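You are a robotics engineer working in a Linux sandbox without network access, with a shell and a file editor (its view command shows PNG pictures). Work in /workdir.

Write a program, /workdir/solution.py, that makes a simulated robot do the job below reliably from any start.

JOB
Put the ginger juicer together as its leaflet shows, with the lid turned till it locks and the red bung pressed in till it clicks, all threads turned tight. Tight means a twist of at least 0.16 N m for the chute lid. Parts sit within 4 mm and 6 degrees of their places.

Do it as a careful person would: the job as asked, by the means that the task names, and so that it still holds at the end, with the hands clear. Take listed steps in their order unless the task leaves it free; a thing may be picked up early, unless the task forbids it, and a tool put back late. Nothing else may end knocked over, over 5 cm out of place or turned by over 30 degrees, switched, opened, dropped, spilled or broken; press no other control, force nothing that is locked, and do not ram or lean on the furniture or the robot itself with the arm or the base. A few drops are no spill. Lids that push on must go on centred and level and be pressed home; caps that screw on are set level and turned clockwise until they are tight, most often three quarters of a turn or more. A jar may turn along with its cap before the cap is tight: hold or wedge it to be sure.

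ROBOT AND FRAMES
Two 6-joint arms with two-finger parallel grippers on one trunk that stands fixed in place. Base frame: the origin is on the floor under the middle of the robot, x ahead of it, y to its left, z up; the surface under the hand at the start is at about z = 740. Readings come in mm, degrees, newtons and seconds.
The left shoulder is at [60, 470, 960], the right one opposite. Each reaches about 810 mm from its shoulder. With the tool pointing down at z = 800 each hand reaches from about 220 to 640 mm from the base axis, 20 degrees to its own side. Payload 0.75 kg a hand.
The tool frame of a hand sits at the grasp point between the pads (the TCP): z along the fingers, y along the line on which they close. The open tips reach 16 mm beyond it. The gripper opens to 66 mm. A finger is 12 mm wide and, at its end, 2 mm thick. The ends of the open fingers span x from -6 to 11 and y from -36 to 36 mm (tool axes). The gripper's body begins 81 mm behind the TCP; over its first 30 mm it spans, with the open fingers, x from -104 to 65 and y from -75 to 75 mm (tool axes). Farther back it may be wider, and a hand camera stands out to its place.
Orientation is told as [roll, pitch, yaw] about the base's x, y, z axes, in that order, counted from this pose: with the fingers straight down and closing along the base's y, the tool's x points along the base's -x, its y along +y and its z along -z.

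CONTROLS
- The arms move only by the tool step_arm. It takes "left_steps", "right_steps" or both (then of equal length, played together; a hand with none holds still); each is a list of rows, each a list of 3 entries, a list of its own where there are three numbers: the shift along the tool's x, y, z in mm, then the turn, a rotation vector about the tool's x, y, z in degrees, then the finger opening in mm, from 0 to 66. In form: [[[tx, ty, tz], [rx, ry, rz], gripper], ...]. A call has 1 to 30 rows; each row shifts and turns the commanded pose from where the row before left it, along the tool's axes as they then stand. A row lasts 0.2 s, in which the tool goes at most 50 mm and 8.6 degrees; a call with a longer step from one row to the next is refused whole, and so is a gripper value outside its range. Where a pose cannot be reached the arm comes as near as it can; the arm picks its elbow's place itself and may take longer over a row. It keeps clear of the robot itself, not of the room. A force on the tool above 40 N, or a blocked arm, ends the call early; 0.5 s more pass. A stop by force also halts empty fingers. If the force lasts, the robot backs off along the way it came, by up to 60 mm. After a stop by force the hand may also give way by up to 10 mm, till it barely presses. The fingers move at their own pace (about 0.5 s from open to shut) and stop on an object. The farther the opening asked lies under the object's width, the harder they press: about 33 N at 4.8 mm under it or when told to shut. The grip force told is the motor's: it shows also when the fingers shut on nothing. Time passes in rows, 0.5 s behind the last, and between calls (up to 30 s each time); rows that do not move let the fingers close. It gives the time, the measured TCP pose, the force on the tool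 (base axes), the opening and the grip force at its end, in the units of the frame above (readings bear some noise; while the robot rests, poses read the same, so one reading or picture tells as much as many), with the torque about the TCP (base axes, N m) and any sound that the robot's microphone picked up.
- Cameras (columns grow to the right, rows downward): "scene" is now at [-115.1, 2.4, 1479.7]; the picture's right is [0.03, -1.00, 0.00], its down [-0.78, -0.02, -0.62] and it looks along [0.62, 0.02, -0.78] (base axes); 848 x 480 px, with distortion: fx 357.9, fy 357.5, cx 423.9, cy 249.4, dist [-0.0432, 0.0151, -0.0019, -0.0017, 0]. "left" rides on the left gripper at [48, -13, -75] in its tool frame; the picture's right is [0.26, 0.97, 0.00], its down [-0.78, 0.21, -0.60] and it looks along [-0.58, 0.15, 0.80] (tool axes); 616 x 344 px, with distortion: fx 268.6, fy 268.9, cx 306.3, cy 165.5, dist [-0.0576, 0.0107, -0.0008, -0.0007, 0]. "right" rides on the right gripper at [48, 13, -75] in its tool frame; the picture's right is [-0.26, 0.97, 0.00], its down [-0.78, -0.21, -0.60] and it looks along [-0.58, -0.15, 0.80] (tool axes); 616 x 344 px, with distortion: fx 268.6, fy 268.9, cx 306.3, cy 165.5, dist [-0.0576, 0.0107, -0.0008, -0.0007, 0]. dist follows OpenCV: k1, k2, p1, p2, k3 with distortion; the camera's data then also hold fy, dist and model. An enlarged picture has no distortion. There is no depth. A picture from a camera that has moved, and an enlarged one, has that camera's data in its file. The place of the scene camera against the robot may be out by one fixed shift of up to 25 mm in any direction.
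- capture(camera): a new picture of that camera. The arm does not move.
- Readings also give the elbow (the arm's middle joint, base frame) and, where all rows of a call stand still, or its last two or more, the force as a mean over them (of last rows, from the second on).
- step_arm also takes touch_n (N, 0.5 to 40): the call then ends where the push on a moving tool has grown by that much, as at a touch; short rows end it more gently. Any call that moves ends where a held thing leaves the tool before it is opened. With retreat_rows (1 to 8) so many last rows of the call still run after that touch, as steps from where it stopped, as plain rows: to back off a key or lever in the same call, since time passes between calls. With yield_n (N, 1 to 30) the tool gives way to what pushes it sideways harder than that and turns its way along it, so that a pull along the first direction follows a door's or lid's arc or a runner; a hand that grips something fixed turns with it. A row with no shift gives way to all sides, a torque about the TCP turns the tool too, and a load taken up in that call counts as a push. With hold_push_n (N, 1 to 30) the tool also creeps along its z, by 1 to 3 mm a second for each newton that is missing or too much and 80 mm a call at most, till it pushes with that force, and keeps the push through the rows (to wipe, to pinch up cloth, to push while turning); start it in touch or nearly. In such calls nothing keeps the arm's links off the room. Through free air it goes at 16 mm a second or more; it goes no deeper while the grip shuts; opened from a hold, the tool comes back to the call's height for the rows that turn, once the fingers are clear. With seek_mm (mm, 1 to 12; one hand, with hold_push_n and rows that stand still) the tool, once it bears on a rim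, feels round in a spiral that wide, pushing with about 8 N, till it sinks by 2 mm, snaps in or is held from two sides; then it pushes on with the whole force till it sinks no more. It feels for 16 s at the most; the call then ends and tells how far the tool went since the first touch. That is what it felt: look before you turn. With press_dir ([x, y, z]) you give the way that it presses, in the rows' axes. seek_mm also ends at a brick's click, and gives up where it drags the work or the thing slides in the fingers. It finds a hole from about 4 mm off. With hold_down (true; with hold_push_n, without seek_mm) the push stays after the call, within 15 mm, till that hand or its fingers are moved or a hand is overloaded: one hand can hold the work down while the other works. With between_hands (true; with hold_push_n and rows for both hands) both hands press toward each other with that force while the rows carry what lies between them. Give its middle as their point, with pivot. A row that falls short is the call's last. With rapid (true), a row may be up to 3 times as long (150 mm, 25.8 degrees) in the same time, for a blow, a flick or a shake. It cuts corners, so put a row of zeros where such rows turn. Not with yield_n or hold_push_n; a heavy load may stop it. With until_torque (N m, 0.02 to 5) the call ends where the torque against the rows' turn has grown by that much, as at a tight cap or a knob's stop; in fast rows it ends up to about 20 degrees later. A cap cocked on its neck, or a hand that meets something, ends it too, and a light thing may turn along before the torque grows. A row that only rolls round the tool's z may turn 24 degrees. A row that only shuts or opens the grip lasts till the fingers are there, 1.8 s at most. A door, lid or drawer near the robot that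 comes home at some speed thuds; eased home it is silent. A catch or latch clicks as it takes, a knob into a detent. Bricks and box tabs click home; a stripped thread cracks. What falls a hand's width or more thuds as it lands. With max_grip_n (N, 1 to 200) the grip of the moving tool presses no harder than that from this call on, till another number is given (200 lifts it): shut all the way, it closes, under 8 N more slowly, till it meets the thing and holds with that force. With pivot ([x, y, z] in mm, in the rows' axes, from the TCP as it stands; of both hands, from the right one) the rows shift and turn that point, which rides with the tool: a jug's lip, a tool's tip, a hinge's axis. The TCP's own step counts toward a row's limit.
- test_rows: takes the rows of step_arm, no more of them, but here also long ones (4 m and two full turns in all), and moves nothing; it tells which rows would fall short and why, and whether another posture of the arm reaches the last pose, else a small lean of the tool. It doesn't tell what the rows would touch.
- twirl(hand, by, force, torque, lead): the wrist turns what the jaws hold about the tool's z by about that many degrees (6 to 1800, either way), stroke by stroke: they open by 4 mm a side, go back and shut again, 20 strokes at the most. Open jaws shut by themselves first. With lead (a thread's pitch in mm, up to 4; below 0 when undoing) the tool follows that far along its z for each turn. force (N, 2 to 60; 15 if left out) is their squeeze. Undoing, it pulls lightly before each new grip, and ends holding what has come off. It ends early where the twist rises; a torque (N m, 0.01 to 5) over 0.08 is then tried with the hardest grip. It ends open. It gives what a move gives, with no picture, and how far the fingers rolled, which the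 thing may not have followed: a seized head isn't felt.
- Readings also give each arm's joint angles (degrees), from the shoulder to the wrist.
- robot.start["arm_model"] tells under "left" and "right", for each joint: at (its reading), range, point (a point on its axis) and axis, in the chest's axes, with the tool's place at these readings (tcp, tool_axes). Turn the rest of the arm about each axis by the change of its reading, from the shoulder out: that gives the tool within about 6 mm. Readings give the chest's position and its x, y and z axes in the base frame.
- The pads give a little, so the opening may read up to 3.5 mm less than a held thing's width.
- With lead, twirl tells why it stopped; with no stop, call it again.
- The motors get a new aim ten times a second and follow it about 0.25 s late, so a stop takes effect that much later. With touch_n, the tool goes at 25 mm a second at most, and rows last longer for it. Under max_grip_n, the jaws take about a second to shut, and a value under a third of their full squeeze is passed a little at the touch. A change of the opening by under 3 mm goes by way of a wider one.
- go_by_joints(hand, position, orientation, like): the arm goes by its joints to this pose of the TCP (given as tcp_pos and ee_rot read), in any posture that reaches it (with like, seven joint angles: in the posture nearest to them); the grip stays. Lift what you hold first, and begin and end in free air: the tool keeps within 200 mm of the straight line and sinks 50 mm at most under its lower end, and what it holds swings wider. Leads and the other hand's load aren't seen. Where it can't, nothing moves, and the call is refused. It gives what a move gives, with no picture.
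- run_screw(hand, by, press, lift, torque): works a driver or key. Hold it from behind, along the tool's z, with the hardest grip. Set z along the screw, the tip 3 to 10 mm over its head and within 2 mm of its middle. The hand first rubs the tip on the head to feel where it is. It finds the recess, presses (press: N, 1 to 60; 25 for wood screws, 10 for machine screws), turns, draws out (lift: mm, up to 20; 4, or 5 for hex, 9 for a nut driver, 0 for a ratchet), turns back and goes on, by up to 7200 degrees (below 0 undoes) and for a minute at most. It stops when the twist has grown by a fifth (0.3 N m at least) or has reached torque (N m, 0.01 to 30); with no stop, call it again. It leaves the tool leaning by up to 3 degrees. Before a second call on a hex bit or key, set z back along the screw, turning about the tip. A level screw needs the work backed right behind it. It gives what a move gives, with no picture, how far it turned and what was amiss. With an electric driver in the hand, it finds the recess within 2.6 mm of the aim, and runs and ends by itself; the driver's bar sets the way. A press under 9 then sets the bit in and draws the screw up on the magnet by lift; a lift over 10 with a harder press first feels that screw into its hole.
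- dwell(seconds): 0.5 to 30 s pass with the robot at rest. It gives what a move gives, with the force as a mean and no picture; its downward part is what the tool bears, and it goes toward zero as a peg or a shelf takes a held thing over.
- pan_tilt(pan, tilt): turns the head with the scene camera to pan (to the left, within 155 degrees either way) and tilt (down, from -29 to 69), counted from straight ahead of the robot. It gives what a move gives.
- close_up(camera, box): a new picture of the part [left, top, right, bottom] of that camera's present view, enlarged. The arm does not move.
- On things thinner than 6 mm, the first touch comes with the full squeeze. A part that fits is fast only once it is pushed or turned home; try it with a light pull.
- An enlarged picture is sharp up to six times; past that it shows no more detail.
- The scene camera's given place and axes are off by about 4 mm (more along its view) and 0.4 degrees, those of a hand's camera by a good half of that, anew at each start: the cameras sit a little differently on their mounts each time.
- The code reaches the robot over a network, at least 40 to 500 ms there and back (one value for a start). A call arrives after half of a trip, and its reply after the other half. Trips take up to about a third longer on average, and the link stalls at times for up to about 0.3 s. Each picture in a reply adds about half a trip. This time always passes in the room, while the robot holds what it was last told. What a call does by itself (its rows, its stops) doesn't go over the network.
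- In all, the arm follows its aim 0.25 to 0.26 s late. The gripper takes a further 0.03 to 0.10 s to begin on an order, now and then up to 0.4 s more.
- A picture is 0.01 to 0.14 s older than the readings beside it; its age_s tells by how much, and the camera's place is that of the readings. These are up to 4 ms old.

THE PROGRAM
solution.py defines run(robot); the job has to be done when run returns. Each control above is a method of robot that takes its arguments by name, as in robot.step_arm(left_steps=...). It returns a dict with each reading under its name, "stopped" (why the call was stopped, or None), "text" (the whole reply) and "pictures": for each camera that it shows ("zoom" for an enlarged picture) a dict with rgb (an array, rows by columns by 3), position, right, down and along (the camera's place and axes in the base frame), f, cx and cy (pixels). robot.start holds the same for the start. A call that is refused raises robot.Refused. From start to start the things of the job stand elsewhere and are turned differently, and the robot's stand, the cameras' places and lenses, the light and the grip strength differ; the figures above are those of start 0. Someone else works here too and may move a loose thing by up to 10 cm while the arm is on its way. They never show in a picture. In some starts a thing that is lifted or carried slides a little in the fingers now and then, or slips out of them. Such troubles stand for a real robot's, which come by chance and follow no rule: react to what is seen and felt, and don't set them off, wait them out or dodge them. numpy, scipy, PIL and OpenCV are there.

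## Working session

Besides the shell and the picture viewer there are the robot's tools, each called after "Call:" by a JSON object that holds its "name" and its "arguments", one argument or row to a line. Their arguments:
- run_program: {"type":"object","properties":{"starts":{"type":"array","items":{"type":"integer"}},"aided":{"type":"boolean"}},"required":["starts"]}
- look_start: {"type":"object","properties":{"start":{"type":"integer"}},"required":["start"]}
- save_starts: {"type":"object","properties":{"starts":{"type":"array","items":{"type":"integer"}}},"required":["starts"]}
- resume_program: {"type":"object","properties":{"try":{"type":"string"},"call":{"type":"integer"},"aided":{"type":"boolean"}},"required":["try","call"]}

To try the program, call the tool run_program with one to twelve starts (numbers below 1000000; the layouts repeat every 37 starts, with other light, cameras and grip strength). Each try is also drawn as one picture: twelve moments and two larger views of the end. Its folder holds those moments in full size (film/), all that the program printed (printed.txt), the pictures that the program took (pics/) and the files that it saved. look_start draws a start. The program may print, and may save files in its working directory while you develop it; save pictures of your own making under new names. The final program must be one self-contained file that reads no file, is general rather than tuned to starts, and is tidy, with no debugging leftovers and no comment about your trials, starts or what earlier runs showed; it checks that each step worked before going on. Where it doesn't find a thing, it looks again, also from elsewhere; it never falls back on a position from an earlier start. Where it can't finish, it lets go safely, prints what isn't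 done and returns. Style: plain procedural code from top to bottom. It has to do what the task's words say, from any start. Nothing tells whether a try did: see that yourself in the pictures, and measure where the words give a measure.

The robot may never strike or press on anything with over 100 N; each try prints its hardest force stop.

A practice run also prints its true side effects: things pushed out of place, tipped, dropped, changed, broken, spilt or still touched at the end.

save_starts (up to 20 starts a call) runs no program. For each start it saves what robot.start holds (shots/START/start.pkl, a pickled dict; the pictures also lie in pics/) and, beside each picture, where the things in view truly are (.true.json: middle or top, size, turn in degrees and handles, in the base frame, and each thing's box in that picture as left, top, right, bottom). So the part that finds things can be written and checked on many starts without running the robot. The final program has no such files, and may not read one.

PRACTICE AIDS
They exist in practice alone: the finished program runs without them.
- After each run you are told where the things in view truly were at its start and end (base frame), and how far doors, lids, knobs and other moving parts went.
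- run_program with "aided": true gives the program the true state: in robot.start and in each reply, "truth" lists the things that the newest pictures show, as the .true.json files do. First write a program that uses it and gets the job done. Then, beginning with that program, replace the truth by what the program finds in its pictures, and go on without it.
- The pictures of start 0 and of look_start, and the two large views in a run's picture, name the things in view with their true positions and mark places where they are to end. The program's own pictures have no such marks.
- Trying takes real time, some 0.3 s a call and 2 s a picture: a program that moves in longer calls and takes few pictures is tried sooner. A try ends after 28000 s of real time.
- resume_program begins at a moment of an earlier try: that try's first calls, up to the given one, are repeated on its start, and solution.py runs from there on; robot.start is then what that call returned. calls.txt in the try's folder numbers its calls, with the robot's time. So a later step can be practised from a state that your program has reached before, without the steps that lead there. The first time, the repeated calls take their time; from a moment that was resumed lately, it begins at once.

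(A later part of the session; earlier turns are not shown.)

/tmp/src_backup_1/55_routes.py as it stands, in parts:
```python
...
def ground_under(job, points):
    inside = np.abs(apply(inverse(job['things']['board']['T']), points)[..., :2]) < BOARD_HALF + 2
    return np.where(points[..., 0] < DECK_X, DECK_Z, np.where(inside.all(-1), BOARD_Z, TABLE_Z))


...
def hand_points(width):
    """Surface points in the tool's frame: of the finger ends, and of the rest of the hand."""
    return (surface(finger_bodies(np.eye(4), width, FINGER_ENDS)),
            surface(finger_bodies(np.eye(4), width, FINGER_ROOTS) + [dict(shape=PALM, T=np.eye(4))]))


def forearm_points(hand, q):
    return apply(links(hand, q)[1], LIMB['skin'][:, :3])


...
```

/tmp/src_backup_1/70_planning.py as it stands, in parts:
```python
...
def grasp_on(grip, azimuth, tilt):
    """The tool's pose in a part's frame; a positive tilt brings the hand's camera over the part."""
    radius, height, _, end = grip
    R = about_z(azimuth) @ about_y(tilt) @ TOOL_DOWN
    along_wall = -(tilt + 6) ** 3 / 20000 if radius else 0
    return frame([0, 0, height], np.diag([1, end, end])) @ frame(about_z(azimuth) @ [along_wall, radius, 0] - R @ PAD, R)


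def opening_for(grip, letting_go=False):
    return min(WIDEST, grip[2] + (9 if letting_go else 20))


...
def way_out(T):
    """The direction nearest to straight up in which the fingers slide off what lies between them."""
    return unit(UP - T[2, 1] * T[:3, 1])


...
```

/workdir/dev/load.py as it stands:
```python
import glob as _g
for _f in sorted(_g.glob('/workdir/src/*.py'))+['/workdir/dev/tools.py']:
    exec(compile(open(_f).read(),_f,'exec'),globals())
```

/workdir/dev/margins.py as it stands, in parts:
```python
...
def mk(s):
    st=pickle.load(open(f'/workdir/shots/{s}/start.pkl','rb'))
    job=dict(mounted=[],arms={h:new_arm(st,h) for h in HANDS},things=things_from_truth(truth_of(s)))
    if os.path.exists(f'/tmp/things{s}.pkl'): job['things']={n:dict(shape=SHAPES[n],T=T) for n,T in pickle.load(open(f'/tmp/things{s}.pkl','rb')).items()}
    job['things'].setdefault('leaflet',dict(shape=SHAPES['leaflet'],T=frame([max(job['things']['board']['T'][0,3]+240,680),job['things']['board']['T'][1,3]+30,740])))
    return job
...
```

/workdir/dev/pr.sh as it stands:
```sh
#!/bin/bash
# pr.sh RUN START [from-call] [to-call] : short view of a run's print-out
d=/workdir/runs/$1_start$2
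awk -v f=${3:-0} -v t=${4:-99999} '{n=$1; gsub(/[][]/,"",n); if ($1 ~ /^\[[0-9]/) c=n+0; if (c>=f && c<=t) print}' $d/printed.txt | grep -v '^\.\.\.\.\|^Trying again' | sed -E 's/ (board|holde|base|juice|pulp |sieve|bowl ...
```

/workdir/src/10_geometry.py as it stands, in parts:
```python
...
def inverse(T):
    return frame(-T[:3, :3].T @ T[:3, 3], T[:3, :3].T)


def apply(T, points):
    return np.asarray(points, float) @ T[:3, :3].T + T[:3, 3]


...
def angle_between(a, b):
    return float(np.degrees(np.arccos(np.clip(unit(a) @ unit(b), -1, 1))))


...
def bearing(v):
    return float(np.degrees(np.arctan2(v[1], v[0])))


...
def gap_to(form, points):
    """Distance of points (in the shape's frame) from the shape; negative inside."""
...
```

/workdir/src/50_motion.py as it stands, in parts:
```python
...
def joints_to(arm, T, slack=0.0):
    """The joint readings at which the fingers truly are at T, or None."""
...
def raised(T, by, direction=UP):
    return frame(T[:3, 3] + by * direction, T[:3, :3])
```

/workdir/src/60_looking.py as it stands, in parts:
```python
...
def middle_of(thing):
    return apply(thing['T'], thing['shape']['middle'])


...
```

```bash
cd /workdir; cat dev/jl.py; python dev/jl.py 032 30 left 241 270 | cut -c1-230
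```

```text
import pickle,sys,re,numpy as np
np.set_printoptions(precision=1,suppress=True,linewidth=200)
L=pickle.load(open(f'/workdir/runs/{sys.argv[1]}_start{sys.argv[2]}/log.pkl','rb')); h=sys.argv[3]
for i in range(int(sys.argv[4]),int(sys.argv[5])+1):
    n,k,r=L[i]
    if h+'_tcp_pos' in r:
        print(i,n[:4],len(k.get(h+'_steps',[])),np.array(r[h+'_joint angles']),np.array(r[h+'_tcp_pos']),'w',r[h+'_width'],'F',np.array(r[h+'_ft_force']),[l[:150] for l in r['text'].splitlines() if not re.match(r'(time|left_|right_|chest|head|.* joints allow)',l)][:3])
241 go_b 0 [  40.    31.2    0.    62.3   -7.    78.1 -155.9] [485.2 144.5 972. ] w 14.8 F [ 5.6 -5.4  1. ] []
242 step 3 [  40.    31.6    0.    63.8   -7.    76.4 -155.8] [485.2 144.1 960.2] w 14.8 F [ 1.3 -1.2  3.9] []
244 step 11 [  39.9   32.3    0.    69.2   -6.8   68.5 -154.5] [488.2 141.  926.6] w 14.8 F [ 6.5 -5.9 12.7] []
245 go_b 0 [  39.9   32.3    0.    69.3   -6.9   68.3 -154.5] [488.6 141.2 926.3] w 14.7 F [ 6.1 -4.5 11.8] []
246 go_b 0 [  39.9   32.3    0.    69.5   -7.    68.1 -154.5] [488.7 141.3 925.6] w 14.5 F [ 4.5 -4.4 11.1] []
247 go_b 0 [  39.9   32.3    0.    69.6   -7.1   67.7 -154.5] [489.3 141.3 924.9] w 14.5 F [ 4.2 -3.3 14.3] []
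249 step 8 [  40.    31.     0.    61.2   -6.9   79.2 -156. ] [485.2 144.7 979. ] w 14.5 F [ 2.  -1.5 -5.1] []
250 step 6 [  43.3   30.4    0.    62.   -15.7   78.9 -131.6] [484.5 142.5 986.8] w 14.5 F [ 8.9 -8.3 -2.3] []
253 step 3 [  41.6   33.     0.    58.5  -10.5   82.1 -134.4] [484.3 141.4 976. ] w 14.5 F [-11.5   9.7  -5. ] []
256 go_b 0 [  41.5   33.1    0.    59.3  -10.    81.2 -134.9] [484.  140.7 970.7] w 14.5 F [ 14.3 -13.7   0.5] []
257 go_b 0 [  41.4   33.1    0.    59.3  -10.    81.2 -134.9] [484.4 141.2 970.7] w 14.5 F [ 4.4 -4.5 -5.3] []
258 go_b 0 [  41.4   33.1    0.    59.2  -10.    81.2 -134.9] [484.5 141.2 971.1] w 14.5 F [ 3.6 -3.6 -4.6] []
259 go_b 0 [  41.4   33.1    0.    58.9  -10.3   81.4 -134.9] [485.7 141.8 973.2] w 14.5 F [ 1.3 -1.1 -6. ] []
260 step 4 [  41.4   32.9    0.    61.1  -10.4   79.1 -134.5] [485.6 142.1 962.9] w 14.5 F [ 6.  -5.9  2.5] []
262 step 12 [  42.7   33.4    0.    68.5  -14.5   70.2 -130.1] [486.3 139.9 923.5] w 14.5 F [ 4.3 -5.8 10.2] []
263 go_b 0 [  42.7   33.4    0.    68.6  -14.5   70.1 -130.1] [486.3 139.9 923. ] w 14.5 F [ 2.2 -2.8  9.3] []
264 go_b 0 [  42.7   33.4    0.    68.7  -14.5   69.9 -130. ] [486.3 139.8 922.4] w 14.5 F [ 2.8 -2.4 10.1] []
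265 go_b 0 [  42.7   33.5    0.    68.7  -14.4   69.9 -130.2] [486.3 139.8 922.3] w 14.5 F [-1.3  0.7 10. ] []
267 step 9 [  41.9   32.5    0.    63.4  -12.    76.2 -133.2] [487.2 141.  956.3] w 0.0 F [ 5.6 -3.8  3. ] ['stopped in row 7 (left hand): the held thing left the tool; the commanded pose is now the measured one']
268 step 6 [  44.5   35.7    0.    53.3  -18.    87.7 -112.3] [484.3 139.  984.7] w 0.0 F [-11.6  11.5  -3.8] []
```

```bash
cd /workdir; bash dev/pr.sh 032 3 399 620 | grep -v 'nudge\| look ' | cut -c1-250; echo; bash dev/pr.sh 032 10 10 75 | grep -v nudge
```

```text
[399] refit auger [(99, 0.81, ([597.9, 87.4, 857.2]), 0.5), (98, 0.81, ([597.9, 87.4, 857.3]), 0.5)]
[399] seated? auger [1.92 -1.04 0.02] 0.4563576638051569
[399] STEP [('mount', 'lid')] 131
[399] PLAN lid right (0, 40, 48.6, 1) tilt 57 cost 3.5 
[408] take miss [-0.37 -0.24 0.48]
[409] width 46.8
[416] hover miss [0.19 -1.08 -1.62]
[424] hover miss [0.55 -0.35 2.48]
[427] seat miss lid [0.43 -1. -0.09]
[431] refit lid [(182, 0.8, ([595.8, 87.7, 907.3]), 0.2), (179, 0.79, ([595.8, 87.7, 907.3]), 0.2)]
[431] seated? lid [-0.34 0.03 -0.7] 0.1600181520880784
[431] STEP [('fasten', 'lid')] 137
[431] STROKES left -44 100.0
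[447] stroke 0 100 48.2 ([-20.7, 8.5, 0.0], [0.03, -0.3, 0.2]) [] bowl:[576.0, 79.0, 883.0] y68 t0 [852.0, 914.0] lid:[585.0, 76.0, 933.0] y-31 t0 [907.0, 959.0]
[456] stroke 100 99 47.5 ([-19.6, 6.7, 0.4], [-0.03, -0.3, 0.39]) [] bowl:[575.0, 79.0, 884.0] y68 t2 [851.0, 917.0] lid:[583.0, 77.0, 932.0] y-112 t2 [905.0, 960.0]
[464] stroke 199 25 47.2 ([-9.2, 9.3, 0.4], [-0.24, -0.13, -0.16]) ['stopped in row 9 (left hand): the torque grew by the amount asked; the commanded pose is now the measured one'] bowl:[579.0, 78.0, 883.0] y69 t1 [850.0
[472] stroke 239 8 48.2 ([-15.1, 16.6, -2.0], [-0.14, -0.28, -0.26]) ['stopped in row 4 (left hand): the torque grew by the amount asked; the commanded pose is now the measured one'] bowl:[575.0, 79.0, 884.0] y69 t1 [852
[478] stroke 279 62 43.9 ([11.0, -7.1, 1.6], [0.11, 0.28, -0.08]) ['stopped in row 20 (left hand): the torque grew by the amount asked; the commanded pose is now the measured one'] bowl:[573.0, 82.0, 886.0] y72 t6 [847.0
[486] stroke 341 69 0.0 ([12.3, -6.1, 3.8], [-0.01, 0.25, -0.07]) ['stopped in row 22 (left hand): the held thing left the tool; the commanded pose is now the measured one'] bowl:[591.0, 72.0, 898.0] y66 t20 [842.0, 953.
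[494] stroke 410 74 0.0 ([6.8, -2.8, 1.5], [0.04, 0.31, -0.14]) ['stopped in row 23 (left hand): the held thing left the tool; the commanded pose is now the measured one'] bowl:[590.0, 71.0, 897.0] y65 t18 [840.0, 953.0]
[502] stroke 484 87 0.0 ([18.9, -7.6, 3.2], [-0.04, 0.26, -0.15]) ['stopped in row 28 (left hand): the held thing left the tool; the commanded pose is now the measured one'] bowl:[586.0, 69.0, 898.0] y65 t21 [836.0, 961.
[511] stroke 571 8 48.2 ([-14.5, 16.3, 0.7], [-0.14, -0.28, -0.17]) ['stopped in row 4 (left hand): the torque grew by the amount asked; the commanded pose is now the measured one'] bowl:[577.0, 80.0, 883.0] y68 t0 [852.
[518] stroke 611 28 47.2 ([-8.4, 9.4, -0.2], [-0.27, -0.15, -0.18]) ['stopped in row 9 (left hand): the torque grew by the amount asked; the commanded pose is now the measured one'] bowl:[580.0, 78.0, 883.0] y67 t1 [851.
[524] stroke 651 27 47.2 ([-6.0, 6.0, 0.0], [-0.26, -0.18, -0.14]) ['stopped in row 9 (left hand): the torque grew by the amount asked; the commanded pose is now the measured one'] bowl:[580.0, 78.0, 884.0] y68 t1 [851.0
[530] stroke 691 7 48.2 ([-15.3, 17.9, -4.6], [-0.18, -0.24, -0.24]) ['stopped in row 3 (left hand): the torque grew by the amount asked; the commanded pose is now the measured one'] bowl:[577.0, 79.0, 883.0] y68 t0 [852
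[536] stroke 731 27 47.5 ([-12.8, 12.0, -0.1], [-0.31, -0.09, -0.14]) ['stopped in row 10 (left hand): the torque grew by the amount asked; the commanded pose is now the measured one'] bowl:[576.0, 81.0, 884.0] y70 t1 [8
[542] stroke 771 30 47.5 ([-7.1, 6.0, 0.0], [-0.29, -0.15, -0.16]) ['stopped in row 10 (left hand): the torque grew by the amount asked; the commanded pose is now the measured one'] bowl:[581.0, 78.0, 884.0] y68 t1 [851.
[548] stroke 811 30 47.5 ([-11.3, 11.0, -0.3], [-0.27, -0.12, -0.19]) ['stopped in row 10 (left hand): the torque grew by the amount asked; the commanded pose is now the measured one'] bowl:[581.0, 78.0, 883.0] y68 t1 [8
[554] stroke 851 100 35.6 ([-17.0, 5.5, 3.3], [0.04, -0.09, 0.33]) [] bowl:[574.0, 84.0, 889.0] y69 t11 [840.0, 938.0] lid:[578.0, 89.0, 938.0] y-112 t11 [899.0, 977.0]
[561] stroke 951 1 48.2 ([-17.2, 18.5, -4.0], [-0.27, 0.08, -0.2]) ['stopped in row 3 (left hand): the torque grew by the amount asked; the commanded pose is now the measured one'] bowl:[578.0, 79.0, 883.0] y69 t0 [852.0
[569] stroke 991 82 0.0 ([15.2, -7.1, 4.1], [-0.03, 0.23, -0.18]) ['stopped in row 26 (left hand): the held thing left the tool; the commanded pose is now the measured one'] bowl:[592.0, 71.0, 898.0] y63 t20 [839.0, 957.
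[577] stroke 1073 26 47.2 ([-12.1, 11.9, -0.5], [-0.2, -0.01, -0.19]) ['stopped in row 10 (left hand): the torque grew by the amount asked; the commanded pose is now the measured one'] bowl:[581.0, 78.0, 885.0] y69 t2 [8
[581] refit lid [(111, 0.81, ([598.9, 85.8, 904.8]), 0.2)]
[581] base:[586.0, 78.0, 816.0] y69 t0 [752.0, 880.0] bowl:[579.0, 79.0, 883.0] y69 t0 [852.0, 914.0] lid:[589.0, 76.0, 931.0] y-111 t0 [905.0, 957.0]
[581] TROUBLE the lid does not get tight ['5.43 times; it has an f, cx and cy of its own']
[591] SURVEY missing [] fix [-10.64 -10.43] strainer:e5 auger:e4
[591] STEP [('fasten', 'lid')] 147
[591] STROKES left -44 95.0
[601] stroke 0 96 40.0 ([-0.4, -3.5, 5.8], [0.29, 0.25, 0.08]) [] bowl:[575.0, 83.0, 888.0] y68 t9 [841.0, 935.0] lid:[580.0, 87.0, 937.0] y-112 t9 [900.0, 974.0]
[608] stroke 96 21 47.2 ([-11.5, 13.1, -2.7], [-0.26, -0.08, -0.12]) ['stopped in row 8 (left hand): the torque grew by the amount asked; the commanded pose is now the measured one'] bowl:[577.0, 81.0, 884.0] y70 t2 [850
[614] stroke 136 25 47.5 ([2.5, -1.4, -0.6], [-0.26, -0.09, -0.09]) ['stopped in row 9 (left hand): the torque grew by the amount asked; the commanded pose is now the measured one'] bowl:[577.0, 80.0, 885.0] y68 t3 [850.
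[618] refit lid [(114, 0.81, ([596.9, 87.1, 904.5]), 0.2)]
[618] base:[586.0, 78.0, 816.0] y69 t0 [752.0, 880.0] bowl:[577.0, 80.0, 883.0] y68 t0 [852.0, 914.0] lid:[586.0, 77.0, 931.0] y-112 t0 [905.0, 957.0]
[618] seated? lid [-0.92 1.2 -3.52] 0.23517503558837305
[618] STEP [('mount', 'hopper')] 149
[618] PLAN hopper left (0, 27, 59.0, 1) tilt 37 cost 0.4 

[10] SURVEY missing [] fix [5.21 11.52] 
[10] STEP [('mount', 'juice cup')] 38
[10] PLAN juice cup right (0, 24, 56.8, -1) tilt -112 cost 10.9 relay [391. -130. 780.] 0.0
[13] look r all=0.81/2318 shift [-4.7 -9.2 4.7 0.2 -1.9 -0.8] 
[16] look r all=0.88/102 shift [-0.6 -1. -2.3 -0.3 -0.5 0.] juice cup: e [-0.2 -0.2 1.3] tilt 90.1/90 foot 734.0
[16] refit juice cup [(40, 0.9, ([618.6, -175.9, 769.5]), 90.2), (39, 0.88, ([691.5, -183.7, 769.3]), 90.0)]
[17] look r all=0.90/102 shift [-0. 0.1 -0. -0. 0. -0.] juice cup: e [-0.4 -0.3 1.4] tilt 90.2/90 foot 734.0
[19] look r all=0.91/129 shift [-0.1 0.3 -0.2 -0.1 0. -0.] juice cup: e [-0.3 -0.3 1.5] tilt 90.2/90 foot 734.0
[22] take miss [0.64 -1.42 -0.2]
[23] width 55.9
[25] look r shift [0. 0. 0. 0. 0. 0.] juice cup: e [-0.5 -0.8 1.8] tilt 90.1/90 foot 763.0
[28] look r all=0.87/304 shift [-0.7 -2.4 -0.5 -1. -0.4 -0.2] juice cup: e [-0.3 -0.4 0.6] tilt 90.7/91 foot 762.0
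[29] hover miss [-1.47 -0.01 0.3]
[30] look r all=0.86/315 shift [-0.4 0.2 0.2 0. -0. -0.] juice cup: e [-0.4 0. 1.3] tilt 90.0/90 foot 750.0
[30] hover miss [-1.07 0.01 2.87]
[34] look r all=0.82/329 shift [-0. 0.1 -0.3 -0. 0. -0.] juice cup: e [0.4 0.2 0.6] tilt 90.4/90 foot 744.0
[34] seat miss juice cup [0.67 1.15 0.46]
[38] look r all=0.88/1848 shift [-0.4 0.1 -0.1 -0.1 0.1 0.1] juice cup: e [0.2 0.2 0.3] tilt 89.9/90 foot 746.0
[38] refit juice cup [(117, 0.93, ([390.2, -130.4, 780.2]), 89.9), (117, 0.93, ([390.2, -130.4, 780.2]), 89.9)]
[38] STEP [('mount', 'juice cup')] 77
[38] PLAN juice cup left (0, 58, 56.8, 1) tilt -64 cost 6.8 relay [300. 248. 752.] 1.0
[41] look l strai=0.68/278 juice=0.68/122 holde=0.66/18 all=0.79/2283 shift [-9.2 -9.9 2.2 -4.3 3.9 3.6] juice cup: e [0.2 0.2 0.3] tilt 89.9/90 foot 746.0
[43] look l all=0.89/574 shift [6.8 3.9 -5.1 -1.1 2.1 -0.4] juice cup: e [-0. 0.1 0.1] tilt 90.2/90 foot 746.0
[43] refit juice cup [(35, 0.84, ([390. , -130.4, 780.4]), 90.5), (37, 0.82, ([326.8, -94.1, 780.1]), 90.2)]
[44] look l all=0.88/585 shift [-0.1 0.1 -0.2 0.1 0.1 -0.] juice cup: e [-0.8 0.5 0.] tilt 90.2/90 foot 746.0
[45] STEP [('mount', 'juice cup')] 101
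[45] PLAN juice cup right (26.9, 67, 3.0, 1) tilt -50 cost 7.4 relay [372. 92. 752.] 1.0
[49] look r all=0.90/383 shift [0.6 -1. -1.3 -0.6 -0.2 0.2] juice cup: e [0.5 0.4 1.6] tilt 89.9/90 foot 746.0
[49] refit juice cup [(60, 0.94, ([328.3, -93.8, 781.6]), 89.9), (37, 0.85, ([389.9, -130.8, 779.9]), 90.0)]
[50] look r all=0.90/383 shift [0. 0.1 -0.1 0. 0. -0.] juice cup: e [0.5 0.4 1.6] tilt 89.9/90 foot 746.0
[52] look r all=0.90/316 shift [-0. -0.1 -0.1 -0. -0. -0.] juice cup: e [0.5 0.2 1.] tilt 90.0/90 foot 746.0
[54] take miss [0.22 0.02 0.45]
[55] width 0.0
[57] look r all=0.91/265 shift [0.3 0.1 -0.7 -0.1 0.2 -0.] juice cup: e [20.1 16.5 25.9] tilt 91.1/90 foot 740.0
[60] look r bowl=0.54/266 juice=0.62/65 all=0.69/498 shift [0.7 -0.2 -0.1 0.4 -0.2 0.2] juice cup: e [37.6 220.5 26.8] tilt 2.8/90 foot 740.0
[61] hover miss [-0.5 -0.36 0.15]
[62] look r base=0.60/85 bowl=0.48/225 juice=0.32/59 all=0.65/531 shift [-0.7 -0.5 0.2 -0.1 -0. 0.1] juice cup: e [24.7 212.2 13.4] tilt 1.3/90 foot 740.0
[62] hold -1.1631443930145622 0.0 (0.3162415233823215, 59)
[62] TROUBLE the juice cup is not in the hand ['taken']
[73] SURVEY missing [] fix [5.21 11.52] 
[73] STEP [('mount', 'juice cup')] 125
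[73] PLAN juice cup left (0, 58, 56.8, 1) tilt 44 cost 4.3 
```

```bash
cd /workdir; for d in runs/03[0-2]_start* runs/028_start*; do echo "== $d"; grep 'STROKES\|stroke ' $d/printed.txt | sed -E 's/\(left hand\)|\(right hand\)//; s/the torque grew.*one/TQ/; s/the held thing left.*one/LEFT/; s/bowl:\[[^]]*\] //; s/lid:\[[^]]*\] //' | cut -c1-170 | head -6; done; grep -h -A0 'PLAN\|width' runs/032_start*/printed.txt | awk '/PLAN/{p=$3" "$4" "$5" "$6" "$7" "$8} /width/{print p, $3}' | grep -v '(0,' | sort | cut -c1-80
```

```text
== runs/030_start2
[331] STROKES right -44 85.0
== runs/031_start2
[331] STROKES right -44 85.0
[343] stroke 0 85 47.2 ([-15.6, -18.9, -0.7], [0.19, -0.06, 0.19]) [] y-56 t0 [852.0, 914.0] y101 t0 [907.0, 959.0]
[351] stroke 85 84 47.4 ([-16.3, -20.6, 0.2], [0.28, -0.07, 0.39]) [] y-56 t1 [851.0, 915.0] y17 t1 [905.0, 958.0]
[359] stroke 169 14 48.2 ([-12.8, -7.6, -2.6], [0.04, -0.32, -0.16]) ['stopped in row 5 : TQ'] y-56 t0 [852.0, 914.0] y4 t0 [905.0, 957.0]
[365] stroke 209 7 47.2 ([-16.1, -9.3, -0.7], [-0.02, -0.27, -0.14]) ['stopped in row 4 : TQ'] y-56 t1 [852.0, 916.0] y4 t1 [905.0, 959.0]
== runs/032_start0
[349] STROKES left -28 110.0
[365] stroke 0 110 47.1 ([-14.8, 11.0, 0.4], [-0.12, -0.19, 0.16]) [] y-179 t0 [852.0, 914.0] y95 t0 [906.0, 959.0]
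[375] stroke 110 74 48.2 ([3.0, -3.4, 2.2], [0.23, 0.23, -0.05]) ['stopped in row 23 : TQ'] y-179 t0 [852.0, 915.0] y23 t0 [905.0, 958.0]
[383] stroke 183 6 47.1 ([-7.5, 10.8, 0.0], [-0.18, -0.04, -0.15]) ['stopped in row 3 : TQ'] y-179 t0 [852.0, 915.0] y23 t0 [905.0, 958.0]
[390] stroke 223 9 47.5 ([-9.7, 12.2, 0.5], [-0.38, -0.12, -0.16]) ['stopped in row 4 : TQ'] y-178 t1 [851.0, 916.0] y23 t1 [905.0, 958.0]
== runs/032_start10
[341] STROKES left -36 110.0
[357] stroke 0 110 47.9 ([-17.3, 13.0, 0.2], [-0.03, -0.08, 0.15]) [] y-92 t0 [852.0, 914.0] y-34 t0 [906.0, 959.0]
[366] stroke 110 72 46.9 ([-0.3, 0.3, 1.3], [0.2, 0.17, 0.04]) ['stopped in row 23 : TQ'] y-92 t1 [851.0, 916.0] y-107 t1 [905.0, 959.0]
[374] stroke 183 9 46.9 ([-7.1, 12.1, -0.5], [-0.33, -0.12, -0.17]) ['stopped in row 4 : TQ'] y-91 t1 [851.0, 918.0] y-105 t1 [904.0, 960.0]
[381] stroke 223 17 47.9 ([-4.9, 8.8, 0.3], [-0.29, -0.07, -0.23]) ['stopped in row 7 : TQ'] y-91 t1 [851.0, 916.0] y-105 t1 [905.0, 959.0]
== runs/032_start22
[321] STROKES left -36 110.0
[336] stroke 0 110 47.6 ([-17.7, 10.4, -0.1], [0.03, -0.29, 0.19]) [] y-92 t0 [852.0, 914.0] y89 t0 [906.0, 959.0]
[345] stroke 110 72 47.6 ([0.3, -1.0, 1.0], [0.18, 0.13, -0.11]) ['stopped in row 22 : TQ'] y-92 t1 [852.0, 915.0] y18 t1 [905.0, 958.0]
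[353] stroke 182 7 47.2 ([-8.6, 13.1, 0.4], [-0.36, -0.2, -0.17]) ['stopped in row 3 : TQ'] y-91 t1 [851.0, 917.0] y19 t1 [905.0, 959.0]
[360] stroke 222 33 46.0 ([-3.3, 5.7, -5.2], [-0.27, -0.03, -0.09]) ['stopped in row 11 : TQ'] y-92 t3 [849.0, 923.0] y18 t3 [904.0, 963.0]
[367] stroke 262 6 46.8 ([-8.7, 13.5, -4.8], [-0.34, -0.28, -0.18]) ['stopped in row 3 : TQ'] y-92 t1 [851.0, 916.0] y18 t1 [905.0, 959.0]
== runs/032_start3
[431] STROKES left -44 100.0
[447] stroke 0 100 48.2 ([-20.7, 8.5, 0.0], [0.03, -0.3, 0.2]) [] y68 t0 [852.0, 914.0] y-31 t0 [907.0, 959.0]
[456] stroke 100 99 47.5 ([-19.6, 6.7, 0.4], [-0.03, -0.3, 0.39]) [] y68 t2 [851.0, 917.0] y-112 t2 [905.0, 960.0]
[464] stroke 199 25 47.2 ([-9.2, 9.3, 0.4], [-0.24, -0.13, -0.16]) ['stopped in row 9 : TQ'] y69 t1 [850.0, 917.0] y-112 t1 [904.0, 959.0]
[472] stroke 239 8 48.2 ([-15.1, 16.6, -2.0], [-0.14, -0.28, -0.26]) ['stopped in row 4 : TQ'] y69 t1 [852.0, 916.0] y-112 t1 [905.0, 959.0]
[478] stroke 279 62 43.9 ([11.0, -7.1, 1.6], [0.11, 0.28, -0.08]) ['stopped in row 20 : TQ'] y72 t6 [847.0, 926.0] y-109 t6 [903.0, 968.0]
== runs/032_start30
== runs/032_start7
[332] STROKES left -44 105.0
[349] stroke 0 105 47.3 ([-19.0, 10.5, -1.7], [0.06, -0.26, 0.2]) [] y-92 t0 [852.0, 914.0] y5 t0 [906.0, 959.0]
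[359] stroke 105 80 48.2 ([12.5, -7.6, 3.6], [0.14, 0.11, -0.14]) ['stopped in row 25 : TQ'] y-92 t1 [852.0, 915.0] y-72 t1 [905.0, 958.0]
[367] stroke 185 7 47.0 ([-11.6, 14.9, -5.4], [-0.21, -0.29, -0.22]) ['stopped in row 3 : TQ'] y-92 t1 [851.0, 916.0] y-72 t1 [905.0, 959.0]
[375] stroke 225 7 47.0 ([-10.4, 13.8, 0.2], [-0.26, -0.28, -0.24]) ['stopped in row 4 : TQ'] y-91 t1 [851.0, 918.0] y-72 t1 [905.0, 960.0]
== runs/028_start0
== runs/028_start2
[331] STROKES right -44 85.0
[345] stroke 0.0 47.2 [0.07 0.03 0.07] [0.09 0.06 0.13] base:[552.0, -24.0, 816.0] y-54 t0 [752.0, 880.0] y-56 t0 [852.0, 914.0] y101 t0 [907.0, 959.0]
[354] stroke 85.0 47.4 [-0.03  0.03  0.2 ] [0.09 0.06 0.13] base:[552.0, -24.0, 816.0] y-54 t0 [752.0, 880.0] y-57 t1 [851.0, 916.0] y16 t1 [905.0, 959.0]
[371] STROKES right -44 90.0
[394] STROKES right -44 90.0
[418] STROKES right -44 90.0
== runs/028_start7
bowl left (-42.7, 54.5, 3.7, 1) 2.9
bowl left (-42.7, 54.5, 3.7, 1) 3.1
bowl left (42.7, 54.5, 3.7, 1) 2.7
bowl left (42.7, 54.5, 3.7, 1) 2.9
bowl left (42.7, 54.5, 3.7, 1) 2.9
bowl left (42.7, 54.5, 3.7, 1) 3.2
bowl left (42.7, 54.5, 3.7, 1) 3.4
cage left (-37.4, 45, 4.7, 1) 3.9
cage left (-37.4, 45, 4.7, 1) 4.5
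cage left (37.4, 45, 4.7, 1) 2.6
cage left (37.4, 45, 4.7, 1) 3.4
cage left (37.4, 45, 4.7, 1) 3.6
cage left (37.4, 45, 4.7, 1) 4.2
juice cup left (-26.9, 67, 3.0, 3.7
juice cup left (-26.9, 67, 3.0, 7.6
juice cup right (26.9, 67, 3.0, 0.0
strainer left (-32, 50.5, 3.3, 1) 3.6
strainer left (32, 50.5, 3.3, 1) 1.5
strainer left (32, 50.5, 3.3, 1) 2.0
strainer left (32, 50.5, 3.3, 1) 2.7
strainer left (32, 50.5, 3.3, 1) 3.2
strainer right (-32, 50.5, 3.3, 1) 2.6
```

```bash
cd /workdir; export OMP_NUM_THREADS=1 OPENBLAS_NUM_THREADS=1; cat dev/plan_all.py dev/margins.py dev/truthjob.py; ls shots/13 shots/13/pics; python - <<'E'
import json,glob
for s in (13,22):
    f=glob.glob(f'/workdir/shots/{s}/pics/*scene*.true.json')[0]
    d=json.load(open(f)); d=d if isinstance(d,list) else d.get('things',d)
    print(s,[(t['name'],t.get('centre',t.get('middle')),t.get('yaw'),t.get('tilt')) for t in d])
E
```

```text
exec(open('/workdir/dev/load.py').read()); exec(open('/workdir/dev/truthjob.py').read())
import sys
for s in map(int,sys.argv[1:]):
    st=pickle.load(open(f'/workdir/shots/{s}/start.pkl','rb')); tr=truth_of(s)
    job=dict(things=things_from_truth(tr),mounted=[],relayed=[],arms={h:new_arm(st,h) for h in HANDS})
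    f=f'/tmp/things{s}.pkl'
    if os.path.exists(f): job['things']={n:dict(shape=SHAPES[n],T=T) for n,T in pickle.load(open(f,'rb')).items()}
    job['things'].setdefault('leaflet',dict(shape=SHAPES['leaflet'],T=frame([max(job['things']['board']['T'][0,3]+240,680),job['things']['board']['T'][1,3]+30,740])))
    for h,a in job['arms'].items(): a['q']=rest_for(a)
    out=[]; t=time.time()
    for n in PARTS:
        if n in job['things']:
          for k in range(4):
            try: m=plan_move(job,n)
            except Trouble: out.append(n[:4]+':FAIL'); break
            g=m['grasp']; tilt=np.degrees(np.arctan2(g[2,0],-g[2,2]))
            out.append(f"{n[:4]}:{m['arm']['hand'][0]}{tilt:.0f}{'p' if m['grip'][0] else ''}{'' if m['spot'] is None else '>' if m['spot'][2,2]>.9 else '>>'}={m['cost']:.1f}")
            if m['spot'] is None: break
            job['things'][n]['T']=m['spot']; job['relayed'].append(n)
        job['things'][n]=dict(shape=SHAPES[n],T=seat_of(job,n)); job['mounted'].append(n)
    out=[o for o in out if 'FAIL' in o or float(o.split('=')[1])>4.4 or '>>' in o]
    print(s,job['things']['base']['T'][:2,3].round(),round(tr['base']['yaw']),' '.join(out),round(time.time()-t),flush=True)
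exec(open('/workdir/dev/load.py').read()); exec(open('/workdir/dev/truthjob.py').read())
import sys
def mk(s):
    st=pickle.load(open(f'/workdir/shots/{s}/start.pkl','rb'))
    job=dict(mounted=[],arms={h:new_arm(st,h) for h in HANDS},things=things_from_truth(truth_of(s)))
    if os.path.exists(f'/tmp/things{s}.pkl'): job['things']={n:dict(shape=SHAPES[n],T=T) for n,T in pickle.load(open(f'/tmp/things{s}.pkl','rb')).items()}
    job['things'].setdefault('leaflet',dict(shape=SHAPES['leaflet'],T=frame([max(job['things']['board']['T'][0,3]+240,680),job['things']['board']['T'][1,3]+30,740])))
    return job
for s in map(int,sys.argv[2:]):
  job=mk(s); th=job['things']; n=sys.argv[1]; P=th[n]['T']; print(s,P[:3,3],P[:3,2],th['base']['T'][:2,3],th['leaflet']['T'][:2,3])
  grips,poses,own=grasps_of(n); trees={k:cKDTree(surface([x])) for k,x in th.items() if k not in(n,'board') and np.linalg.norm(middle_of(x)-P[:3,3])<300}
  for h,arm in job['arms'].items():
    out=[]
    for g,t,a in np.argwhere(own<np.inf):
        T=P@poses[g,t,a]; q=joints_to(arm,T)
        if q is None or T[2,2]>-0.1: continue
        hi=joints_to(arm,raised(T,45,way_out(T))) is not None
        e,b=hand_points(opening_for(grips[g])); B=np.vstack([apply(T,b),forearm_points(h,q)]); d={k:(x.query(apply(T,e))[0].min(),x.query(B)[0].min()) for k,x in trees.items()}; d['ground']=(20,(B[:,2]-ground_under(job,B)).min())
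        out.append((round(float(min(min(v[0]-2.5,v[1]-7) for v in d.values())),1),grips[g][:2],TILTS[t],round(bearing(T[:3,2])),round(float(T[2,1]),2),hi,q.round().tolist(),{k[:4]:np.round(v).tolist() for k,v in d.items() if v[0]<8 or v[1]<15}))
    for o in sorted(out,key=lambda o:-o[0])[:6]: print(h,*o)
OFFS={'base':[0,-2.5,0],'bowl':[1,-9.5,0]}
def pose_from_truth(n,t,board):
    S=SHAPES[n]; R=about_z(t['yaw']); c=np.array(t['centre'],float); h=S['skin'][:,2].max()
    if t['tilt']>45:
        R=about_z(t['yaw'])@about_y(90) if LIE==0 else about_z(t['yaw']+LIE)@about_y(t['tilt'])
    elif t['tilt']>0:
        l=apply(inverse(board),c)[:2]; k=np.argmax(np.abs(l)-BOARD_HALF); out=board[:3,k]*np.sign(l[k])
        R=turn(np.cross(UP,out)*t['tilt'])@R
    else: return frame(np.r_[c[:2],t['foot_top_z'][0]]+R@np.array(OFFS.get(n,[0,0,0.])),R)
    return frame(c+R@(np.array(OFFS.get(n,[0,0,0.]))-[0,0,h/2]),R)
LIE=0
def things_from_truth(tr):
    board=pose_from_truth('board',tr['board'],None)
    return {n:dict(shape=SHAPES[n],T=pose_from_truth(n,t,board)) for n,t in tr.items()}
def report_look(*a): pass
shots/13:
pics
start.pkl

shots/13/pics:
000_left.json
000_left.png
000_left.true.json
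000_right.json
000_right.png
000_right.true.json
000_scene.json
000_scene.png
000_scene.true.json
13 [('juicer base', [543.0, 154.0, 816.0], -91.0, 0), ('juice cup', [667.0, 107.0, 783.0], 79.0, 20), ('froth sieve', [325.0, -81.0, 764.0], -170.0, 0), ('pulp cup', [455.0, -187.0, 788.0], -23.0, 0), ('juicing bowl', [519.0, 494.0, 783.0], 32.0, 0), ('wiper cage', [411.0, 336.0, 777.0], 176.0, 0), ('strainer screen', [408.0, 202.0, 779.0], 158.0, 0), ('juicer auger', [340.0, 525.0, 780.0], 64.0, 0), ('feed hopper', [377.0, 103.0, 768.0], -111.0, 0), ('ginger pusher', [431.0, 24.0, 791.0], -158.0, 0), ('spout bung', [360.0, -168.0, 769.0], -91.0, 0), ('chute lid', [581.0, -132.0, 778.0], -154.0, 0), ('bung holder', [361.0, -168.0, 759.0], -91.0, 0), ('juicer prep board', [480.0, 155.0, 746.0], -91.0, 0)]
22 [('juicer base', [493.0, 30.0, 816.0], -90.0, 0), ('juice cup', [341.0, -98.0, 788.0], 22.0, 0), ('froth sieve', [332.0, -226.0, 764.0], 29.0, 0), ('pulp cup', [389.0, -334.0, 788.0], -47.0, 0), ('juicing bowl', [548.0, 276.0, 783.0], -23.0, 0), ('wiper cage', [349.0, 182.0, 777.0], 114.0, 0), ('strainer screen', [347.0, 59.0, 779.0], 38.0, 0), ('juicer auger', [373.0, 436.0, 773.0], -168.0, 20), ('ginger pusher', [622.0, -112.0, 779.0], 94.0, 0), ('spout bung', [315.0, -295.0, 769.0], -90.0, 0), ('chute lid', [498.0, -316.0, 778.0], 83.0, 0), ('juicer prep board', [430.0, 30.0, 746.0], -90.0, 0), ('bung holder', [315.0, -295.0, 759.0], -90.0, 0)]
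```

```bash
cd /workdir; ls runs/027_start13 runs/032_start22 | head -40
```

```text
runs/027_start13:
calls.txt
film
film.png
log.pkl
pics
printed.txt
solution.py
survey.pkl

runs/032_start22:
calls.txt
film
film.png
log.pkl
look012.jpg
look014.jpg
look017.jpg
look022.jpg
look024.jpg
look025.jpg
look027.jpg
look028.jpg
look034.jpg
look037.jpg
look038.jpg
look041.jpg
look043.jpg
look045.jpg
look053.jpg
look055.jpg
look056.jpg
look058.jpg
look059.jpg
look066.jpg
look069.jpg
look070.jpg
look072.jpg
look074.jpg
look080.jpg
```

Call:
{"name": "look_start", "arguments": {
  "start": 13
}}

```text
time: 0.0
left_tcp_pos: [305.5, 178.9, 1099.8]
left_ee_rot: [0.8, 0.6, -0.1]
left_ft_force: [-0.2, 0.7, 0.4]
left_ft_torque: [-0.04, -0.05, -0.04]
left_width: 65.9
left_finger_force: 0.1
left_joint angles: [49.9, 5.5, 0.0, 75.6, -0.1, 99.9, 49.7]
left_elbow: [115.9, 403.0, 1252.8]
right_tcp_pos: [284.4, -48.7, 1056.5]
right_ee_rot: [-0.8, 0.4, 0.3]
right_ft_force: [0.1, -1.0, -0.4]
right_ft_torque: [-0.02, -0.01, 0.01]
right_width: 65.9
right_finger_force: 0.0
right_joint angles: [62.0, 26.1, 0.0, 53.8, 0.0, 101.1, 61.7]
right_elbow: [147.1, -306.0, 1203.1]
chest position: [0.2, -0.0, 960.0]
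chest axes: [[1.0, 0.0004, 0.0], [-0.0004, 1.0, 0.0], [0.0, 0.0, 1.0]]
head pan, tilt: [6.9, 54.6]
pictures: runs/033_start13/pics/000_scene.png, runs/033_start13/pics/000_right.png, runs/033_start13/pics/000_left.png
```

```bash
cd /workdir; export OMP_NUM_THREADS=1 OPENBLAS_NUM_THREADS=1; python dev/margins.py 'juice cup' 13; ls /tmp/things*.pkl
```

```text
13 [657.08  93.49 750.17] [ 0.37 -0.03  0.93] [543.73 140.01] [760.84 191.79]
left -6.0 (0, 58) -64 -19 -0.07 True [-34.0, 65.0, 40.0, 18.0, 35.0, -33.0] {'base': [45.0, 1.0]}
left -6.2 (0, 58) -78 -51 -0.24 True [-25.0, 61.0, 58.0, -88.0, 23.0, 84.0] {'base': [34.0, 1.0]}
left -6.2 (0, 58) -78 -17 -0.07 True [-36.0, 60.0, 57.0, 65.0, 17.0, -79.0] {'base': [42.0, 1.0]}
left -6.4 (0, 58) -64 -56 -0.24 True [-25.0, 65.0, 41.0, -41.0, 36.0, 37.0] {'base': [37.0, 1.0]}
left -6.4 (0, 58) 68 -54 0.24 True [-25.0, 62.0, 50.0, -53.0, 29.0, -130.0] {'base': [33.0, 1.0]}
left -6.4 (0, 58) 68 -18 0.07 True [-35.0, 61.0, 49.0, 28.0, 27.0, 137.0] {'base': [40.0, 1.0]}
/tmp/things1.pkl
/tmp/things10.pkl
/tmp/things13.pkl
/tmp/things19.pkl
/tmp/things27.pkl
/tmp/things3.pkl
/tmp/things30.pkl
/tmp/things32.pkl
/tmp/things35.pkl
/tmp/things4.pkl
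/tmp/things6.pkl
```

View /workdir/runs/033_start13/pics/000_scene.png

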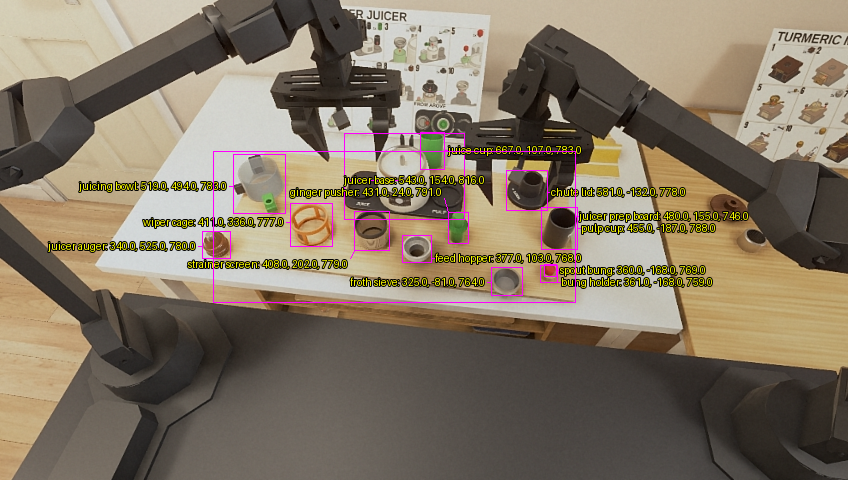

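```bash
cd /workdir; export OMP_NUM_THREADS=1 OPENBLAS_NUM_THREADS=1; cat > dev/margins2.py <<'E'
exec(open('/workdir/dev/margins.py').read().split('for s in map')[0])
s=int(sys.argv[2]); job=mk(s); th=job['things']; n=sys.argv[1]; P=th[n]['T']
near={k:x for k,x in th.items() if k not in(n,'board') and np.linalg.norm(middle_of(x)-P[:3,3])<300}
def gap(pts): return min(gap_to(x['shape'],apply(inverse(x['T']),pts)).min() for x in near.values())
for h,arm in job['arms'].items():
  out=[]
  for grip in [(0,58,56.8,1),(0,66,56.8,1),(26.9,67,3,1),(-26.9,67,3,1)]:
    e,b=hand_points(opening_for(grip))
    for tilt in range(-80,81,3):
      if grip[0] and abs(tilt)>62: continue
      for az in range(0,360,5):
        T=P@grasp_on(grip,az,tilt); q=joints_to(arm,T,3)
        if q is None or T[2,2]>-0.1: continue
        B=np.vstack([apply(T,b),forearm_points(h,q)])
        out.append((round(min(gap(B),(B[:,2]-ground_under(job,B)).min()),1),round(gap(apply(T,e))),grip[:2],tilt,round(bearing(T[:3,2])),round(float(T[2,1]),2),round(angle_between(T[:3,2],-UP)),joints_to(arm,raised(T,45,way_out(T)),3) is not None,q.round().tolist(),apply(inverse(T),B[np.argmin(gap_to(th['base']['shape'],apply(inverse(th['base']['T']),B)))]).round()))
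  for o in sorted(out,key=lambda o:-o[0])[:14]: print(h,*o)
E
time python dev/margins2.py 'juice cup' 13
```

```text
left -1.9 22 (0, 58) -68 -65 -0.29 56 True [-22.0, 69.0, 37.0, -57.0, 42.0, 56.0] [ 19. -50. -72.]
left -2.1 23 (0, 66) -68 -65 -0.29 56 True [-22.0, 69.0, 35.0, -55.0, 43.0, 54.0] [ 19. -50. -72.]
left -2.3 23 (0, 66) -71 -64 -0.29 59 True [-22.0, 68.0, 41.0, -62.0, 40.0, 61.0] [ 20. -42. -86.]
left -2.5 22 (0, 58) -71 -64 -0.29 59 True [-22.0, 68.0, 42.0, -64.0, 39.0, 63.0] [ 20. -42. -86.]
left -2.9 23 (0, 66) -77 -61 -0.29 64 True [-22.0, 66.0, 48.0, -78.0, 36.0, 77.0] [  6. -53. -72.]
left -3.0 23 (0, 66) -74 -63 -0.29 61 True [-22.0, 66.0, 45.0, -70.0, 38.0, 69.0] [ 20. -42. -86.]
left -3.5 22 (0, 58) -74 -63 -0.29 61 True [-22.0, 67.0, 46.0, -72.0, 37.0, 71.0] [ 24. -60. -63.]
left -3.6 21 (0, 66) 67 -65 0.29 55 True [-22.0, 69.0, 37.0, -55.0, 43.0, -125.0] [-20.  42. -86.]
left -3.9 21 (0, 66) -77 -67 -0.3 66 True [-20.0, 70.0, 41.0, -76.0, 43.0, 76.0] [ 24. -50. -63.]
left -4.1 27 (0, 66) -65 -61 -0.26 51 True [-23.0, 68.0, 36.0, -46.0, 41.0, 44.0] [ 65. -24. -76.]
left -4.3 22 (0, 66) -80 -60 -0.29 67 True [-22.0, 65.0, 51.0, -87.0, 35.0, 85.0] [ 20. -59. -72.]
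left -4.5 50 (26.9, 67) -62 -39 -0.16 43 True [-27.0, 68.0, 33.0, -13.0, 38.0, 5.0] [ 65. -24. -88.]
left -5.1 20 (0, 58) 67 -65 0.29 55 True [-22.0, 68.0, 39.0, -57.0, 42.0, -123.0] [-90.  25. -87.]
left -5.1 48 (26.9, 67) -59 -26 -0.1 39 True [-30.0, 70.0, 26.0, 3.0, 46.0, -14.0] [ 65. -12. -65.]
real	0m8.556s
user	0m7.743s
sys	0m0.089s
```

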